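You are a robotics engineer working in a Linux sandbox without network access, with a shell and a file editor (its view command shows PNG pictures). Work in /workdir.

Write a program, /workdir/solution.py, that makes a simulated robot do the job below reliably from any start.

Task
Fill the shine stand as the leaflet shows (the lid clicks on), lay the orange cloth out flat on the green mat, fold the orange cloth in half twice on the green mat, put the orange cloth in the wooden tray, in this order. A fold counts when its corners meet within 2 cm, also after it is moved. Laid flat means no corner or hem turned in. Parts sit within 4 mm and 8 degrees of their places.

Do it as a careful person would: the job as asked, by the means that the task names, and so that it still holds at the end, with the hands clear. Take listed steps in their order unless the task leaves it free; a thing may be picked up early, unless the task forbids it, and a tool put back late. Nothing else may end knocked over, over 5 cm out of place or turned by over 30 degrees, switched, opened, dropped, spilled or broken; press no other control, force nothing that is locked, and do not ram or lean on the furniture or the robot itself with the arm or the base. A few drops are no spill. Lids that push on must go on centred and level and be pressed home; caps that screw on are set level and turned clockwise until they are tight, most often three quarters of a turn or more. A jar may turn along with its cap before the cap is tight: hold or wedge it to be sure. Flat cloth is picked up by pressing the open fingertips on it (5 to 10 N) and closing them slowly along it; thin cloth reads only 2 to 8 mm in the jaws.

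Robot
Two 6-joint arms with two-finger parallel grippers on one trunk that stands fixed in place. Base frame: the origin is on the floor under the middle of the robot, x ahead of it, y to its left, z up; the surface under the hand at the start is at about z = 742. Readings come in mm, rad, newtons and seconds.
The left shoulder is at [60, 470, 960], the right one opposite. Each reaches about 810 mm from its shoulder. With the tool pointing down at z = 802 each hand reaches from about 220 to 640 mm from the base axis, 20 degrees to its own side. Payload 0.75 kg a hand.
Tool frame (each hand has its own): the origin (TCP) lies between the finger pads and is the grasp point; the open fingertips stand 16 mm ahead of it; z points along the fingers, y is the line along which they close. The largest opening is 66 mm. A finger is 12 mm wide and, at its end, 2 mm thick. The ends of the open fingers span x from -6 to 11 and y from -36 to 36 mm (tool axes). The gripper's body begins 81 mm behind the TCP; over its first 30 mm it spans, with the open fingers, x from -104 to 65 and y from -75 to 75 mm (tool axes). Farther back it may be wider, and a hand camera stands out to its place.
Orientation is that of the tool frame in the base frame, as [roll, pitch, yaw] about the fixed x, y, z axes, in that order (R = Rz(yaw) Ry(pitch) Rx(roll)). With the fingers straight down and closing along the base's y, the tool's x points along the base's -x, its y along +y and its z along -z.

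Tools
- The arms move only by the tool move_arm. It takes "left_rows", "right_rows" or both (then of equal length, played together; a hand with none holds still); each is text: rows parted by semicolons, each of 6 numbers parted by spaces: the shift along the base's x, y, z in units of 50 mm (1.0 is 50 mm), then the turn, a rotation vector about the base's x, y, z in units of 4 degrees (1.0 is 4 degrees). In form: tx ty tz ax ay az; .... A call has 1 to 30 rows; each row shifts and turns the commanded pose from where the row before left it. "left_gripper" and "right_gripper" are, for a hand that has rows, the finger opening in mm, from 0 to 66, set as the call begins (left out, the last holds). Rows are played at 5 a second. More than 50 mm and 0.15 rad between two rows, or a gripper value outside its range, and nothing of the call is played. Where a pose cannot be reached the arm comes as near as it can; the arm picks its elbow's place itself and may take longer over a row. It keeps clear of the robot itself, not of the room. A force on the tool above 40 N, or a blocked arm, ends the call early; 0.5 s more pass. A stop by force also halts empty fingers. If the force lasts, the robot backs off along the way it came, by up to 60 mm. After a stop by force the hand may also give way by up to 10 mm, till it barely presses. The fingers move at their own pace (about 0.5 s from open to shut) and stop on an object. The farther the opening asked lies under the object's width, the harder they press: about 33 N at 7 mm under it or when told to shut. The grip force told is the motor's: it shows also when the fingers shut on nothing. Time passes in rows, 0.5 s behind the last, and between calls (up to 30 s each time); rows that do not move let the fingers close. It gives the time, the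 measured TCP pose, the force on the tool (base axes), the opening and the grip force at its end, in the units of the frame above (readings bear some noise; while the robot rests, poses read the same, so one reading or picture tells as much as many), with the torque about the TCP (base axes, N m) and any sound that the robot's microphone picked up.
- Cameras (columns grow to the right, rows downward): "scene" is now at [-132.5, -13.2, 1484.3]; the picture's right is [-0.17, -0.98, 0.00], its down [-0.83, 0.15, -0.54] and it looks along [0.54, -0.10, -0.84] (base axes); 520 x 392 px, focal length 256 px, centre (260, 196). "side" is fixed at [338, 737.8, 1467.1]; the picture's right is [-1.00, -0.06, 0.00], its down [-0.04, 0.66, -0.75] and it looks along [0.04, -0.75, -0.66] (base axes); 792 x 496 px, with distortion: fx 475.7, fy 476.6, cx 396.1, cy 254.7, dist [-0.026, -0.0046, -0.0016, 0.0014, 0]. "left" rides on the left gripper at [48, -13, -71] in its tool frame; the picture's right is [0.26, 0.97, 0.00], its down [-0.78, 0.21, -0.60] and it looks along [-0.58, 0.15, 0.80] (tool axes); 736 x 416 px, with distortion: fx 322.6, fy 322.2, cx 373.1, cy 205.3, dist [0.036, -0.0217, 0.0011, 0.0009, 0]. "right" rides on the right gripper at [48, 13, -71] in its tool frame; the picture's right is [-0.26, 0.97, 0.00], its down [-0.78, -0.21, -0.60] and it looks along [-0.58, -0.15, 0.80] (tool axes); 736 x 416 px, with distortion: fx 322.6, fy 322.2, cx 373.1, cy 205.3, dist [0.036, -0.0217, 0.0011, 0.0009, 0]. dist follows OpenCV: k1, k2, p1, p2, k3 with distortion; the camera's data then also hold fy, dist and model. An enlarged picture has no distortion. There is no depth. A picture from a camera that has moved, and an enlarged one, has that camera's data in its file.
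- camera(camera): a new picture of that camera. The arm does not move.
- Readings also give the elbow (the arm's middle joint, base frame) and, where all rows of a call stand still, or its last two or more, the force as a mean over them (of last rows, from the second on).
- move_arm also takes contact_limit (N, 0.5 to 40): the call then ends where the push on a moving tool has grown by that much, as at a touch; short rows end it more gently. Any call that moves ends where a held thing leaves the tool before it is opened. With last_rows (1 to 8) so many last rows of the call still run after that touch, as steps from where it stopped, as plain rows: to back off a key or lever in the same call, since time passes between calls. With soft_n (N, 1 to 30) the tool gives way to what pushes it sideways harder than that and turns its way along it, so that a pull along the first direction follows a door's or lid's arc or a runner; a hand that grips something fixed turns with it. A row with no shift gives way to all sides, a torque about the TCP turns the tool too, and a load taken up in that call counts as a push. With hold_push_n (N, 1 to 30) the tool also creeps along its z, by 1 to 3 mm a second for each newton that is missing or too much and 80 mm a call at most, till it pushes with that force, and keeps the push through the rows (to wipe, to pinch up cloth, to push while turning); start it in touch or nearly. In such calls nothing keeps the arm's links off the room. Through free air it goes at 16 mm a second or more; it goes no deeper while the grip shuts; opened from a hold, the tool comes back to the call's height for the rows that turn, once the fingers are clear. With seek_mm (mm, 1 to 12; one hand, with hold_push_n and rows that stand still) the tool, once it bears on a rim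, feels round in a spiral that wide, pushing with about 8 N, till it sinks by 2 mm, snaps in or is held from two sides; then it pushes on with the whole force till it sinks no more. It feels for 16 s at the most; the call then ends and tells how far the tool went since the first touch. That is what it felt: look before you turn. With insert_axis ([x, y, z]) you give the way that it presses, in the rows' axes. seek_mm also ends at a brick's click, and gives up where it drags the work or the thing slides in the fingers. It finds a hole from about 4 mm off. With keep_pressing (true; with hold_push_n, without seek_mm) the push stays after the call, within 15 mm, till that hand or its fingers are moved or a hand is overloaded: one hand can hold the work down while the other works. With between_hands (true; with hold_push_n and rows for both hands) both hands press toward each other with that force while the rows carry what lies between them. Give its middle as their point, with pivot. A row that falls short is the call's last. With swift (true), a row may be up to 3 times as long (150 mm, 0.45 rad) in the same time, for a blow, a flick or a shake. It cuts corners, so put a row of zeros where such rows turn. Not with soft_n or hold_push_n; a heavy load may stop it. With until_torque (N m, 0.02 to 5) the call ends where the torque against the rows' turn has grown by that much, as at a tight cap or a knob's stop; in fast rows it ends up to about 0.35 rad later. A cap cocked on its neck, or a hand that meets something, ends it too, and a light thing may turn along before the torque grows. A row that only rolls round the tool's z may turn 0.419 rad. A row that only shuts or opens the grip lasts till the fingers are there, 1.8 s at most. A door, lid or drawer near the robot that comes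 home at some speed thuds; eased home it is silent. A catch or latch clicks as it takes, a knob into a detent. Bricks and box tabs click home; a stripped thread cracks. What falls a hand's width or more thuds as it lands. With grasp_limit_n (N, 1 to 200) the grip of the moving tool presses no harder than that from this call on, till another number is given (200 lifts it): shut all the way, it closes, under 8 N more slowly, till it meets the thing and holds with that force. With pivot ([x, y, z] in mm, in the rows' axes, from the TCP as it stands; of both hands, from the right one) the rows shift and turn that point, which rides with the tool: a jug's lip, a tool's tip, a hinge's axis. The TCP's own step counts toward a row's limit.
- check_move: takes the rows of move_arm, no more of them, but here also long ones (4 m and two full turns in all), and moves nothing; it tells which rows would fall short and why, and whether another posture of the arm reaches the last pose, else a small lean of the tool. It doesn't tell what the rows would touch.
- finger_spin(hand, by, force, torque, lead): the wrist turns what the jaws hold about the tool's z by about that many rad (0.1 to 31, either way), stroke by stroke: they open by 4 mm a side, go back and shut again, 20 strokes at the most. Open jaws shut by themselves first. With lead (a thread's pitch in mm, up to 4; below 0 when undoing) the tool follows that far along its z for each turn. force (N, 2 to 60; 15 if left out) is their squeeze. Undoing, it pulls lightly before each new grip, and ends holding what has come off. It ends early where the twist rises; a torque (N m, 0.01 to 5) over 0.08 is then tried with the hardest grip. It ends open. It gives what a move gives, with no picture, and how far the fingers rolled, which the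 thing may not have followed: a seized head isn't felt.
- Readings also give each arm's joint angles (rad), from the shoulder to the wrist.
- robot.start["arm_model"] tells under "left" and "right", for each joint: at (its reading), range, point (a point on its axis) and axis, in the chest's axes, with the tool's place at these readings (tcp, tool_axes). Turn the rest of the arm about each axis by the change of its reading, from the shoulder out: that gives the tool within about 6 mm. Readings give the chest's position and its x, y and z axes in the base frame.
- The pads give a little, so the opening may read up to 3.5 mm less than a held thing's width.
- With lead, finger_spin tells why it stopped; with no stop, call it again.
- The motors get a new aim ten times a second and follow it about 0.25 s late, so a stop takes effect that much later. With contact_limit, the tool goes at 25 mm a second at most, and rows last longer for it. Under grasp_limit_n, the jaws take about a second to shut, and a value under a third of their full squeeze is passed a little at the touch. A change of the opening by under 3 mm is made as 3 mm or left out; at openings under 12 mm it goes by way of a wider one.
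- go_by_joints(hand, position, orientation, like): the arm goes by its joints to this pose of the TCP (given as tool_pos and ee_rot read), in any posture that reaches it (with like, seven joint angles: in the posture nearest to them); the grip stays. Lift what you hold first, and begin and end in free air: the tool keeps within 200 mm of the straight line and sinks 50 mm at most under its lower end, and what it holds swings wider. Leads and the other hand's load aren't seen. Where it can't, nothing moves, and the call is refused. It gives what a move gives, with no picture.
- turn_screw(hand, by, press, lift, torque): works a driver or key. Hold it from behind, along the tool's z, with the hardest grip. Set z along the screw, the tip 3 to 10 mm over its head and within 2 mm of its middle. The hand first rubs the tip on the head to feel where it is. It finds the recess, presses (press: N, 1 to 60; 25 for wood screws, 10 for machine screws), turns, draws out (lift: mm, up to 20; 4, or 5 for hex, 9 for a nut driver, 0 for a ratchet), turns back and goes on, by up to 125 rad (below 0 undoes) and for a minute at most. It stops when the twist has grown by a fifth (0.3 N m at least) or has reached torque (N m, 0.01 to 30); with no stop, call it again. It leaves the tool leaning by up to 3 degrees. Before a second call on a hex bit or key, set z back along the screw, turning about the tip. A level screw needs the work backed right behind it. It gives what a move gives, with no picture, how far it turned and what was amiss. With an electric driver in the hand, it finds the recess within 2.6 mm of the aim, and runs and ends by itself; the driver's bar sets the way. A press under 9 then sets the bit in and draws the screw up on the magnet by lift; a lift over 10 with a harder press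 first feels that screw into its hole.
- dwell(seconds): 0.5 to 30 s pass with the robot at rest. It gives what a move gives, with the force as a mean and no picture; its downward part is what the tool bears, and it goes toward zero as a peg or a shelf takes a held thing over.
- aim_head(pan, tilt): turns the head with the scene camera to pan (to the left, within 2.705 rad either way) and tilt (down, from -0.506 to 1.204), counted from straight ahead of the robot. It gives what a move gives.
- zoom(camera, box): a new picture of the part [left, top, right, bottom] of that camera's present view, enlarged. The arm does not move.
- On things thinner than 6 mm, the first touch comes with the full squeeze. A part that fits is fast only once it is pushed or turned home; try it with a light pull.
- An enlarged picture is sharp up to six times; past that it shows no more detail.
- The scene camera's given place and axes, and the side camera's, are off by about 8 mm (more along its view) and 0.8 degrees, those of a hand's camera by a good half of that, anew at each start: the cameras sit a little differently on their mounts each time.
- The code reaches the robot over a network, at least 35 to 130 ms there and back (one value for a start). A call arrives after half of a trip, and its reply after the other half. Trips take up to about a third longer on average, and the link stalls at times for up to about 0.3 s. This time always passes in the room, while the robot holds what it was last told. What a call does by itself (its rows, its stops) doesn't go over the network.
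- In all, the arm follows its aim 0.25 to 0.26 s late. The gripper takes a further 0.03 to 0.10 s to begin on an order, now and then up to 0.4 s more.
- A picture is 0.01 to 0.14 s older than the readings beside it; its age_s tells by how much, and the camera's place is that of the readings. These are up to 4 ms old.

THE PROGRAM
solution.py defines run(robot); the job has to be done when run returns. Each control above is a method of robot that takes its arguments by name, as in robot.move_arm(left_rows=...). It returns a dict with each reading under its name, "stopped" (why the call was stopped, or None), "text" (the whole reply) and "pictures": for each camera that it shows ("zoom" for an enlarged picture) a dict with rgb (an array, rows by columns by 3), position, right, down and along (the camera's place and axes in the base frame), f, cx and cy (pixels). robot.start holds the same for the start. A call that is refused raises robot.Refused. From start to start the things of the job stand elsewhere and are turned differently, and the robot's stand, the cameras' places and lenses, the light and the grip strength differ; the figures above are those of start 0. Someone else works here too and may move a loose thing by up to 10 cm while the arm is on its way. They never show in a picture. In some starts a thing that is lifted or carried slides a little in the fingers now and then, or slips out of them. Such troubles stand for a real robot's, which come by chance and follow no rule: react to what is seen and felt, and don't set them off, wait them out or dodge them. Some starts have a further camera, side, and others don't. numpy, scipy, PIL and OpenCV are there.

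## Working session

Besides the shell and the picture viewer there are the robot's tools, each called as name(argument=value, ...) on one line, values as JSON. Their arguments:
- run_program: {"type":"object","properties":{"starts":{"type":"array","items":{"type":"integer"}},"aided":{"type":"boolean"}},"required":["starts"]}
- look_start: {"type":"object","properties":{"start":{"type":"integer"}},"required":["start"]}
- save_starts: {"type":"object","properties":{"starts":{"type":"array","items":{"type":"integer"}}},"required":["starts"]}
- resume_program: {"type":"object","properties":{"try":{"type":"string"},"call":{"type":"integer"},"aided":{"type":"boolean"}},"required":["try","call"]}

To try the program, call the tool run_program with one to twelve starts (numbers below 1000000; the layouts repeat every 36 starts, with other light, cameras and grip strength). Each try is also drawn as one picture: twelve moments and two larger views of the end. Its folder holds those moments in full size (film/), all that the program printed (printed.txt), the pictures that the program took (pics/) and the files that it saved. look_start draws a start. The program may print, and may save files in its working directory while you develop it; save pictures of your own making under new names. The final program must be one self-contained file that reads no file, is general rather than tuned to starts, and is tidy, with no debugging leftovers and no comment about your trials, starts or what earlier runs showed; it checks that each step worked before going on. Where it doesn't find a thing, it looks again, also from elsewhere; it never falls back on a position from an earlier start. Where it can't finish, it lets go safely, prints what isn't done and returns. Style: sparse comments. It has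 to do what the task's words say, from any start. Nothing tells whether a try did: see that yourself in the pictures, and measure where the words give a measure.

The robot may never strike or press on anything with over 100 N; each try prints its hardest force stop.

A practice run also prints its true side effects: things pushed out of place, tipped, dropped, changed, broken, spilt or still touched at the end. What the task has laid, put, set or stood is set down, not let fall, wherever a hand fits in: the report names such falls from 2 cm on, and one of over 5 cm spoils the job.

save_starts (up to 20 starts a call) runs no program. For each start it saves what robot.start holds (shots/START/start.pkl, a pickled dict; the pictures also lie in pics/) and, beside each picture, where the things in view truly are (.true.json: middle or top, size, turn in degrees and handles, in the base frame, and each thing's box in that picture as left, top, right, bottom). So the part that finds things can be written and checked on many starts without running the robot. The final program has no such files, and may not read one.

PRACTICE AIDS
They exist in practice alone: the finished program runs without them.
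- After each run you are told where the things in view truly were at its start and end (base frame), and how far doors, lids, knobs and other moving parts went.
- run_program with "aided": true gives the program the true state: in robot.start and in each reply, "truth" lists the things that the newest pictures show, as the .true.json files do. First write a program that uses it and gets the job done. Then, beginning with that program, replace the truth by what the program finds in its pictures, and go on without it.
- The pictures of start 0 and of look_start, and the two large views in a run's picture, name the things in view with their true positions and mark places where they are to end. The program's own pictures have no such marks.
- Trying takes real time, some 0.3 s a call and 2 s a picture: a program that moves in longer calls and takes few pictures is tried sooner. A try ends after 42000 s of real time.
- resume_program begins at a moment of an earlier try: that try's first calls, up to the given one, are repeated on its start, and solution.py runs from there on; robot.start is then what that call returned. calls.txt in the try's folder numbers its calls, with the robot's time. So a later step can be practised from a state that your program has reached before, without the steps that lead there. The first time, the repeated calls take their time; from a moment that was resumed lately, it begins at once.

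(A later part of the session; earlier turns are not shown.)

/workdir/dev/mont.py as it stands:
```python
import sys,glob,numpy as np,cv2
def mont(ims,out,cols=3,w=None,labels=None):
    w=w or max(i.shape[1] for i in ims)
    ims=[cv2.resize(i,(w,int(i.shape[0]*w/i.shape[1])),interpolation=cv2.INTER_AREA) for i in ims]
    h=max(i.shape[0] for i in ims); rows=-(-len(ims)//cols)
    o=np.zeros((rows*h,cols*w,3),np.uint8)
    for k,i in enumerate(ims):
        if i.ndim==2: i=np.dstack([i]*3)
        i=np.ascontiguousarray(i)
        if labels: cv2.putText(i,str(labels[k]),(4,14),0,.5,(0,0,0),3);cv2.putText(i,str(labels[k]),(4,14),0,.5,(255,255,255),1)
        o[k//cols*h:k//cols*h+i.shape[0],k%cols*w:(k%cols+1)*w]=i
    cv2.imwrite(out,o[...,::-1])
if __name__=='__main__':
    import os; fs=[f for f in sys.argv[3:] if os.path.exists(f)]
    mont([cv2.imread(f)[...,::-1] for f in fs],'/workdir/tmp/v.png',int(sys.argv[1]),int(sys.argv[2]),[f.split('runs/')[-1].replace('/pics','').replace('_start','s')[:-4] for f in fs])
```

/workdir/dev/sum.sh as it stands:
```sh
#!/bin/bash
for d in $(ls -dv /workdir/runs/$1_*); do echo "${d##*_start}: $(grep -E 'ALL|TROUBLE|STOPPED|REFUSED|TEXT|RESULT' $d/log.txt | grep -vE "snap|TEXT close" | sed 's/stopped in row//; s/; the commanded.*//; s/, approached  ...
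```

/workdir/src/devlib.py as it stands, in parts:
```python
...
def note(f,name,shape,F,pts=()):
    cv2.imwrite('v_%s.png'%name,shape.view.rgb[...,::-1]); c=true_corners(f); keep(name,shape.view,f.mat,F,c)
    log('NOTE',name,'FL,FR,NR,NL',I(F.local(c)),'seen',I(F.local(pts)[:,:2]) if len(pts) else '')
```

run_program(starts=[2,3,6,9,10,11], aided=true)

```text
start 2: the program ran to its end; ended at 116 s after 75 calls; force stops 0; side effects: none; picture: runs/039_start2/film.png
truly, at the start (base frame, mm): small wax tin middle [346.0, 220.0, 754.0], turned -91.0 degrees; white lotion bottle middle [277.0, 337.0, 775.0], turned 16.0 degrees; red shine brush middle [412.0, 205.0, 755.0], turned -93.0 degrees; dauber middle [405.0, 330.0, 797.0], turned -90.0 degrees; blue tin lid middle [487.0, 374.0, 745.0], turned 3.0 degrees; orange cloth middle [465.0, -57.0, 753.0], its own corners [[538.0, 55.0, 744.0], [622.0, -76.0, 743.0], [438.0, -206.0, 743.0], [276.0, 5.0, 743.0]], 52% lying open; green mat top [495.0, -100.0, 742.0], turned -90.0 degrees; wooden tray top [465.0, -450.0, 745.0], turned -90.0 degrees; steel shank middle [355.0, 450.0, 762.0], turned 0.0 degrees; cork filler middle [460.0, 450.0, 762.0], turned 0.0 degrees
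truly, at the end (base frame, mm): small wax tin middle [346.0, 220.0, 754.0], turned -91.0 degrees; white lotion bottle middle [277.0, 337.0, 775.0], turned 16.0 degrees; red shine brush middle [412.0, 205.0, 755.0], turned -93.0 degrees; dauber middle [405.0, 330.0, 797.0], turned -90.0 degrees; blue tin lid middle [487.0, 374.0, 745.0], turned 3.0 degrees; orange cloth middle [434.0, -63.0, 746.0], its own corners [[340.0, -107.0, 755.0], [352.0, -108.0, 743.0], [330.0, -115.0, 743.0], [336.0, -125.0, 757.0]], 28% lying open; green mat top [495.0, -100.0, 742.0], turned -90.0 degrees; wooden tray top [465.0, -450.0, 745.0], turned -90.0 degrees; steel shank middle [355.0, 450.0, 762.0], turned 0.0 degrees; pale heel lift middle [355.0, 541.0, 763.0], turned -90.0 degrees; dark heel lift middle [355.0, 636.0, 763.0], turned -90.0 degrees; cork filler middle [460.0, 450.0, 762.0], turned 0.0 degrees; dark heel lift middle [460.0, 541.0, 763.0], turned -90.0 degrees; wooden tray middle [465.0, -450.0, 753.0], turned -90.0 degrees; pale heel lift middle [460.0, 636.0, 763.0], turned -90.0 degrees; steel toe plate middle [566.0, 538.0, 761.0], turned -90.0 degrees

start 3: the program ran to its end; ended at 117 s after 76 calls; force stops 0; side effects: none; picture: runs/039_start3/film.png
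truly, at the start (base frame, mm): small wax tin middle [305.0, 183.0, 754.0], turned 148.0 degrees; white lotion bottle middle [502.0, 366.0, 775.0], turned 154.0 degrees; red shine brush middle [406.0, 233.0, 755.0], turned -81.0 degrees; dauber middle [405.0, 330.0, 797.0], turned -90.0 degrees; blue tin lid middle [332.0, 305.0, 745.0], turned -2.0 degrees; orange cloth middle [461.0, -102.0, 753.0], its own corners [[550.0, -2.0, 744.0], [613.0, -147.0, 743.0], [410.0, -242.0, 743.0], [287.0, -8.0, 743.0]], 52% lying open; green mat top [495.0, -100.0, 742.0], turned -90.0 degrees; wooden tray top [465.0, -450.0, 745.0], turned -90.0 degrees; steel shank middle [355.0, 450.0, 762.0], turned 0.0 degrees; cork filler middle [460.0, 450.0, 762.0], turned 0.0 degrees; pale heel lift middle [355.0, 541.0, 763.0], turned -90.0 degrees; dark heel lift middle [460.0, 541.0, 763.0], turned -90.0 degrees
truly, at the end (base frame, mm): small wax tin middle [305.0, 183.0, 754.0], turned 148.0 degrees; white lotion bottle middle [502.0, 366.0, 775.0], turned 154.0 degrees; red shine brush middle [406.0, 233.0, 755.0], turned -81.0 degrees; dauber middle [405.0, 330.0, 797.0], turned -90.0 degrees; blue tin lid middle [332.0, 305.0, 745.0], turned -2.0 degrees; orange cloth middle [444.0, -69.0, 749.0], its own corners [[502.0, -43.0, 769.0], [344.0, -106.0, 743.0], [336.0, -116.0, 743.0], [345.0, -122.0, 757.0]], 26% lying open; green mat top [495.0, -100.0, 742.0], turned -90.0 degrees; wooden tray top [465.0, -450.0, 745.0], turned -90.0 degrees; steel shank middle [355.0, 450.0, 762.0], turned 0.0 degrees; pale heel lift middle [355.0, 541.0, 763.0], turned -90.0 degrees; dark heel lift middle [355.0, 636.0, 763.0], turned -90.0 degrees; cork filler middle [460.0, 450.0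, 762.0], turned 0.0 degrees; dark heel lift middle [460.0, 541.0, 763.0], turned -90.0 degrees; wooden tray middle [465.0, -450.0, 753.0], turned -90.0 degrees; pale heel lift middle [460.0, 636.0, 763.0], turned -90.0 degrees; steel toe plate middle [566.0, 538.0, 761.0], turned -90.0 degrees

start 6: the program ran to its end; ended at 111 s after 71 calls; force stops 0; side effects: none; picture: runs/039_start6/film.png
truly, at the start (base frame, mm): small wax tin middle [318.0, 138.0, 756.0], turned -92.0 degrees; white lotion bottle middle [314.0, 367.0, 775.0], turned -25.0 degrees; red shine brush middle [323.0, 255.0, 755.0], turned 140.0 degrees; dauber middle [405.0, 330.0, 797.0], turned -90.0 degrees; blue tin lid middle [543.0, 363.0, 745.0], turned -177.0 degrees; orange cloth middle [486.0, -140.0, 753.0], its own corners [[595.0, -63.0, 744.0], [622.0, -219.0, 743.0], [403.0, -266.0, 743.0], [335.0, -11.0, 743.0]], 52% lying open; green mat top [495.0, -100.0, 742.0], turned -90.0 degrees; wooden tray top [465.0, -450.0, 745.0], turned -90.0 degrees; steel shank middle [355.0, 450.0, 762.0], turned 0.0 degrees; cork filler middle [460.0, 450.0, 762.0], turned 0.0 degrees
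truly, at the end (base frame, mm): small wax tin middle [318.0, 138.0, 756.0], turned -92.0 degrees; white lotion bottle middle [314.0, 367.0, 775.0], turned -25.0 degrees; red shine brush middle [323.0, 255.0, 755.0], turned 140.0 degrees; dauber middle [405.0, 330.0, 797.0], turned -90.0 degrees; blue tin lid middle [543.0, 363.0, 745.0], turned -177.0 degrees; orange cloth middle [434.0, -68.0, 747.0], its own corners [[336.0, -117.0, 753.0], [341.0, -109.0, 743.0], [332.0, -117.0, 743.0], [345.0, -127.0, 752.0]], 27% lying open; green mat top [495.0, -100.0, 742.0], turned -90.0 degrees; wooden tray top [465.0, -450.0, 745.0], turned -90.0 degrees; steel shank middle [355.0, 450.0, 762.0], turned 0.0 degrees; pale heel lift middle [355.0, 541.0, 763.0], turned -90.0 degrees; cork filler middle [460.0, 450.0, 762.0], turned 0.0 degrees; dark heel lift middle [355.0, 636.0, 763.0], turned -90.0 degrees; dark heel lift middle [460.0, 541.0, 763.0], turned -90.0 degrees; wooden tray middle [465.0, -450.0, 753.0], turned -90.0 degrees; pale heel lift middle [460.0, 636.0, 763.0], turned -90.0 degrees; steel toe plate middle [566.0, 538.0, 761.0], turned -90.0 degrees

start 9: the program ran to its end; ended at 115 s after 77 calls; force stops 0; side effects: none; picture: runs/039_start9/film.png
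truly, at the start (base frame, mm): small wax tin middle [344.0, 170.0, 754.0], turned -172.0 degrees; white lotion bottle middle [506.0, 380.0, 775.0], turned -176.0 degrees; red shine brush middle [409.0, 196.0, 755.0], turned -93.0 degrees; dauber middle [405.0, 330.0, 797.0], turned -90.0 degrees; blue tin lid middle [342.0, 270.0, 745.0], turned 82.0 degrees; orange cloth middle [488.0, -37.0, 753.0], its own corners [[560.0, 77.0, 744.0], [645.0, -59.0, 743.0], [465.0, -181.0, 743.0], [301.0, 25.0, 743.0]], 52% lying open; green mat top [495.0, -100.0, 742.0], turned -90.0 degrees; wooden tray top [465.0, -450.0, 745.0], turned -90.0 degrees; steel shank middle [355.0, 450.0, 762.0], turned 0.0 degrees; wooden tray middle [465.0, -450.0, 753.0], turned -90.0 degrees; cork filler middle [460.0, 450.0, 762.0], turned 0.0 degrees
truly, at the end (base frame, mm): small wax tin middle [344.0, 170.0, 754.0], turned -172.0 degrees; white lotion bottle middle [506.0, 380.0, 775.0], turned -176.0 degrees; red shine brush middle [409.0, 196.0, 755.0], turned -93.0 degrees; dauber middle [405.0, 330.0, 797.0], turned -90.0 degrees; blue tin lid middle [342.0, 270.0, 745.0], turned 82.0 degrees; orange cloth middle [426.0, -88.0, 747.0], its own corners [[335.0, -151.0, 759.0], [336.0, -133.0, 743.0], [331.0, -140.0, 744.0], [341.0, -163.0, 752.0]], 27% lying open; green mat top [495.0, -100.0, 742.0], turned -90.0 degrees; wooden tray top [465.0, -450.0, 745.0], turned -90.0 degrees; steel shank middle [355.0, 450.0, 762.0], turned 0.0 degrees; pale heel lift middle [355.0, 541.0, 763.0], turned -90.0 degrees; cork filler middle [460.0, 450.0, 762.0], turned 0.0 degrees; dark heel lift middle [355.0, 636.0, 763.0], turned -90.0 degrees; dark heel lift middle [460.0, 541.0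, 763.0], turned -90.0 degrees; wooden tray middle [465.0, -450.0, 753.0], turned -90.0 degrees; pale heel lift middle [460.0, 636.0, 763.0], turned -90.0 degrees; steel toe plate middle [566.0, 538.0, 761.0], turned -90.0 degrees

start 10: the program ran to its end; ended at 124 s after 73 calls; force stops 0; side effects: none; picture: runs/039_start10/film.png
truly, at the start (base frame, mm): small wax tin middle [313.0, 166.0, 754.0], turned 143.0 degrees; white lotion bottle middle [367.0, 384.0, 775.0], turned 167.0 degrees; red shine brush middle [405.0, 229.0, 755.0], turned -80.0 degrees; dauber middle [405.0, 330.0, 797.0], turned -90.0 degrees; blue tin lid middle [320.0, 289.0, 745.0], turned -137.0 degrees; orange cloth middle [512.0, -76.0, 753.0], its own corners [[587.0, 34.0, 743.0], [668.0, -104.0, 743.0], [482.0, -224.0, 743.0], [328.0, -9.0, 745.0]], 52% lying open; green mat top [495.0, -100.0, 742.0], turned -90.0 degrees; wooden tray top [465.0, -450.0, 745.0], turned -90.0 degrees; steel shank middle [355.0, 450.0, 762.0], turned 0.0 degrees; cork filler middle [460.0, 450.0, 762.0], turned 0.0 degrees
truly, at the end (base frame, mm): small wax tin middle [313.0, 166.0, 754.0], turned 143.0 degrees; white lotion bottle middle [367.0, 384.0, 775.0], turned 167.0 degrees; red shine brush middle [405.0, 229.0, 755.0], turned -80.0 degrees; dauber middle [405.0, 330.0, 797.0], turned -90.0 degrees; blue tin lid middle [320.0, 289.0, 745.0], turned -137.0 degrees; orange cloth middle [433.0, -78.0, 748.0], its own corners [[359.0, -135.0, 760.0], [344.0, -123.0, 743.0], [336.0, -131.0, 743.0], [348.0, -155.0, 755.0]], 28% lying open; green mat top [495.0, -100.0, 742.0], turned -90.0 degrees; wooden tray top [465.0, -450.0, 745.0], turned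 -90.0 degrees; steel shank middle [355.0, 450.0, 762.0], turned 0.0 degrees; pale heel lift middle [355.0, 541.0, 763.0], turned -90.0 degrees; dark heel lift middle [355.0, 636.0, 763.0], turned -90.0 degrees; cork filler middle [460.0, 450.0, 762.0], turned 0.0 degrees; dark heel lift middle [460.0, 541.0, 763.0], turned -90.0 degrees; wooden tray middle [465.0, -450.0, 753.0], turned -90.0 degrees; pale heel lift middle [460.0, 636.0, 763.0], turned -90.0 degrees; steel toe plate middle [566.0, 538.0, 761.0], turned -90.0 degrees

start 11: the program ran to its end; ended at 115 s after 80 calls; force stops 0; side effects: none; picture: runs/039_start11/film.png
truly, at the start (base frame, mm): small wax tin middle [325.0, 147.0, 754.0], turned -152.0 degrees; white lotion bottle middle [306.0, 364.0, 775.0], turned -131.0 degrees; red shine brush middle [414.0, 207.0, 755.0], turned -83.0 degrees; dauber middle [405.0, 330.0, 797.0], turned -90.0 degrees; blue tin lid middle [334.0, 255.0, 745.0], turned 135.0 degrees; orange cloth middle [540.0, -94.0, 752.0], its own corners [[645.0, -12.0, 744.0], [682.0, -166.0, 743.0], [461.0, -225.0, 743.0], [384.0, 28.0, 743.0]], 53% lying open; green mat top [495.0, -100.0, 742.0], turned -90.0 degrees; wooden tray top [465.0, -450.0, 745.0], turned -90.0 degrees; steel shank middle [355.0, 450.0, 762.0], turned 0.0 degrees; cork filler middle [460.0, 450.0, 762.0], turned 0.0 degrees; pale heel lift middle [355.0, 541.0, 763.0], turned -90.0 degrees; dark heel lift middle [460.0, 541.0, 763.0], turned -90.0 degrees
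truly, at the end (base frame, mm): small wax tin middle [325.0, 147.0, 754.0], turned -152.0 degrees; white lotion bottle middle [306.0, 364.0, 775.0], turned -131.0 degrees; red shine brush middle [414.0, 207.0, 755.0], turned -83.0 degrees; dauber middle [405.0, 330.0, 797.0], turned -90.0 degrees; blue tin lid middle [334.0, 255.0, 745.0], turned 135.0 degrees; orange cloth middle [440.0, -71.0, 747.0], its own corners [[348.0, -130.0, 752.0], [352.0, -124.0, 743.0], [350.0, -132.0, 743.0], [355.0, -137.0, 753.0]], 26% lying open; green mat top [495.0, -100.0, 742.0], turned -90.0 degrees; wooden tray top [465.0, -450.0, 745.0], turned -90.0 degrees; steel shank middle [355.0, 450.0, 762.0], turned 0.0 degrees; pale heel lift middle [355.0, 541.0, 763.0], turned -90.0 degrees; cork filler middle [460.0, 450.0, 762.0], turned 0.0 degrees; dark heel lift middle [355.0, 636.0, 763.0], turned -90.0 degrees; dark heel lift middle [460.0, 541.0, 763.0], turned -90.0 degrees; wooden tray middle [465.0, -450.0, 753.0], turned -90.0 degrees; pale heel lift middle [460.0, 636.0, 763.0], turned -90.0 degrees; steel toe plate middle [566.0, 538.0, 761.0], turned -90.0 degrees
```

```bash
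cd /workdir && dev/sum.sh 039 100 | sed 's/RESULT //g'; for n in 2 6 10 3 9 11; do echo "== $n"; grep -E "NOTE apex|^TR " runs/039_start$n/log.txt | sed 's/FL,FR,NR,NL//; s/^TR //; s/NOTE //'; done;  python3 dev/mont.py 4 450 runs/039_start{2,6,10,3,9,11}/v_fold2.png runs/039_start{2,6,10,3,9,11}/v_sfold2.png
```

```text
2: flat 0.97|f1 xy 11 3d 11 [[-1, -7, 1], [-8, -7, 0]]|grip r2.5 l2.5| 
3: flat 1.0|f1 xy 13 3d 13 [[8, -9, 4], [-3, -9, 0]]|grip r10.8 l10.2| 
6: flat 0.99|f1 xy 12 3d 12 [[8, -7, 4], [-2, -12, 0]]|grip r7.3 l3.0| 
9: flat 1.0|f1 xy 12 3d 12 [[9, -7, 3], [1, -8, 2]]|grip r3.1 l5.2| 
10: flat 1.0|f1 xy 10 3d 10 [[4, -9, 2], [-3, -9, 0]]|grip r2.3 l8.4| 
11: flat 0.99|f1 xy 13 3d 14 [[10, -8, 3], [8, -9, 6]]|grip r3.1 l2.4| 
== 2
apex  [[-158,13,110],[-11,12,1],[-1,0,1],[-157,17,124]] seen 
over xy 40 3d 54 [[-40,7,23],[-11,12,1],[-2,-4,1],[-39,9,37]]
free xy 28 3d 33 [[-18,11,22],[-11,12,1],[-1,-7,1],[7,0,16]]
ironed xy 23 3d 26 [[-7,6,10],[-8,15,1],[-1,-6,1],[7,1,16]]
fold2 xy 23 3d 27 [[-11,1,13],[-10,13,1],[-2,-8,1],[7,-2,15]]
== 6
apex  [[-158,0,113],[-12,5,1],[-2,2,1],[-158,10,136]] seen 
over xy 43 3d 60 [[-40,3,20],[-11,6,1],[0,0,1],[-41,13,43]]
free xy 20 3d 23 [[-9,4,21],[-11,6,1],[0,-1,1],[6,15,12]]
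ironed xy 20 3d 20 [[1,2,6],[-11,5,1],[-2,-4,2],[8,11,2]]
fold2 xy 18 3d 21 [[-3,-2,11],[-12,3,1],[-3,-6,1],[6,8,10]]
== 10
apex  [[-163,3,118],[-12,5,1],[-2,2,1],[-166,5,117]] seen 
over xy 45 3d 46 [[-46,9,12],[-12,4,1],[-2,-3,1],[-40,10,23]]
free xy 43 3d 44 [[-21,6,21],[-12,4,1],[-2,-3,1],[21,11,11]]
ironed xy 34 3d 35 [[15,32,7],[0,6,1],[8,-2,2],[31,12,14]]
fold2 xy 32 3d 34 [[11,20,18],[0,4,1],[9,-4,1],[32,10,13]]
== 3
apex  [[-254,113,1],[-13,4,1],[-1,3,1],[-171,2,128]] seen 
over xy 207 3d 207 [[-170,120,3],[-13,3,1],[0,1,1],[-41,7,39]]
pinned xy 202 3d 202 [[-158,130,4],[-13,7,1],[-1,2,2],[-6,12,16]]
free xy 204 3d 204 [[-157,132,12],[-14,4,1],[-2,-1,1],[-3,10,19]]
ironed xy 179 3d 181 [[-91,150,29],[-13,2,1],[-3,-5,1],[2,4,10]]
fold2 xy 181 3d 183 [[-94,152,27],[-15,1,1],[-5,-6,1],[0,3,15]]
== 9
apex  [[-160,-5,117],[-9,2,1],[-1,3,3],[-163,0,131]] seen 
over xy 42 3d 54 [[-37,7,21],[-9,2,1],[-1,1,2],[-43,8,36]]
pinned xy 35 3d 54 [[-19,13,42],[3,-1,1],[11,-4,1],[7,22,43]]
free xy 31 3d 33 [[20,2,18],[2,-2,1],[10,-5,2],[31,9,11]]
ironed xy 30 3d 32 [[18,-1,17],[-1,-2,1],[6,-6,2],[29,5,11]]
fold2 xy 30 3d 32 [[17,-3,17],[-1,-3,1],[6,-7,2],[29,4,10]]
== 11
apex  [[-153,-3,108],[-9,1,1],[0,5,4],[-153,7,121]] seen 
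over xy 41 3d 51 [[-41,1,17],[-9,1,1],[0,3,2],[-41,9,32]]
pinned xy 40 3d 46 [[-37,11,5],[-7,2,1],[2,4,2],[-28,27,29]]
free xy 16 3d 19 [[-4,-2,13],[-4,-1,1],[5,-1,1],[10,5,12]]
ironed xy 14 3d 17 [[3,-5,11],[-2,-1,1],[6,-3,1],[12,2,11]]
fold2 xy 13 3d 17 [[4,-6,10],[-2,-2,1],[6,-4,1],[11,1,11]]
```

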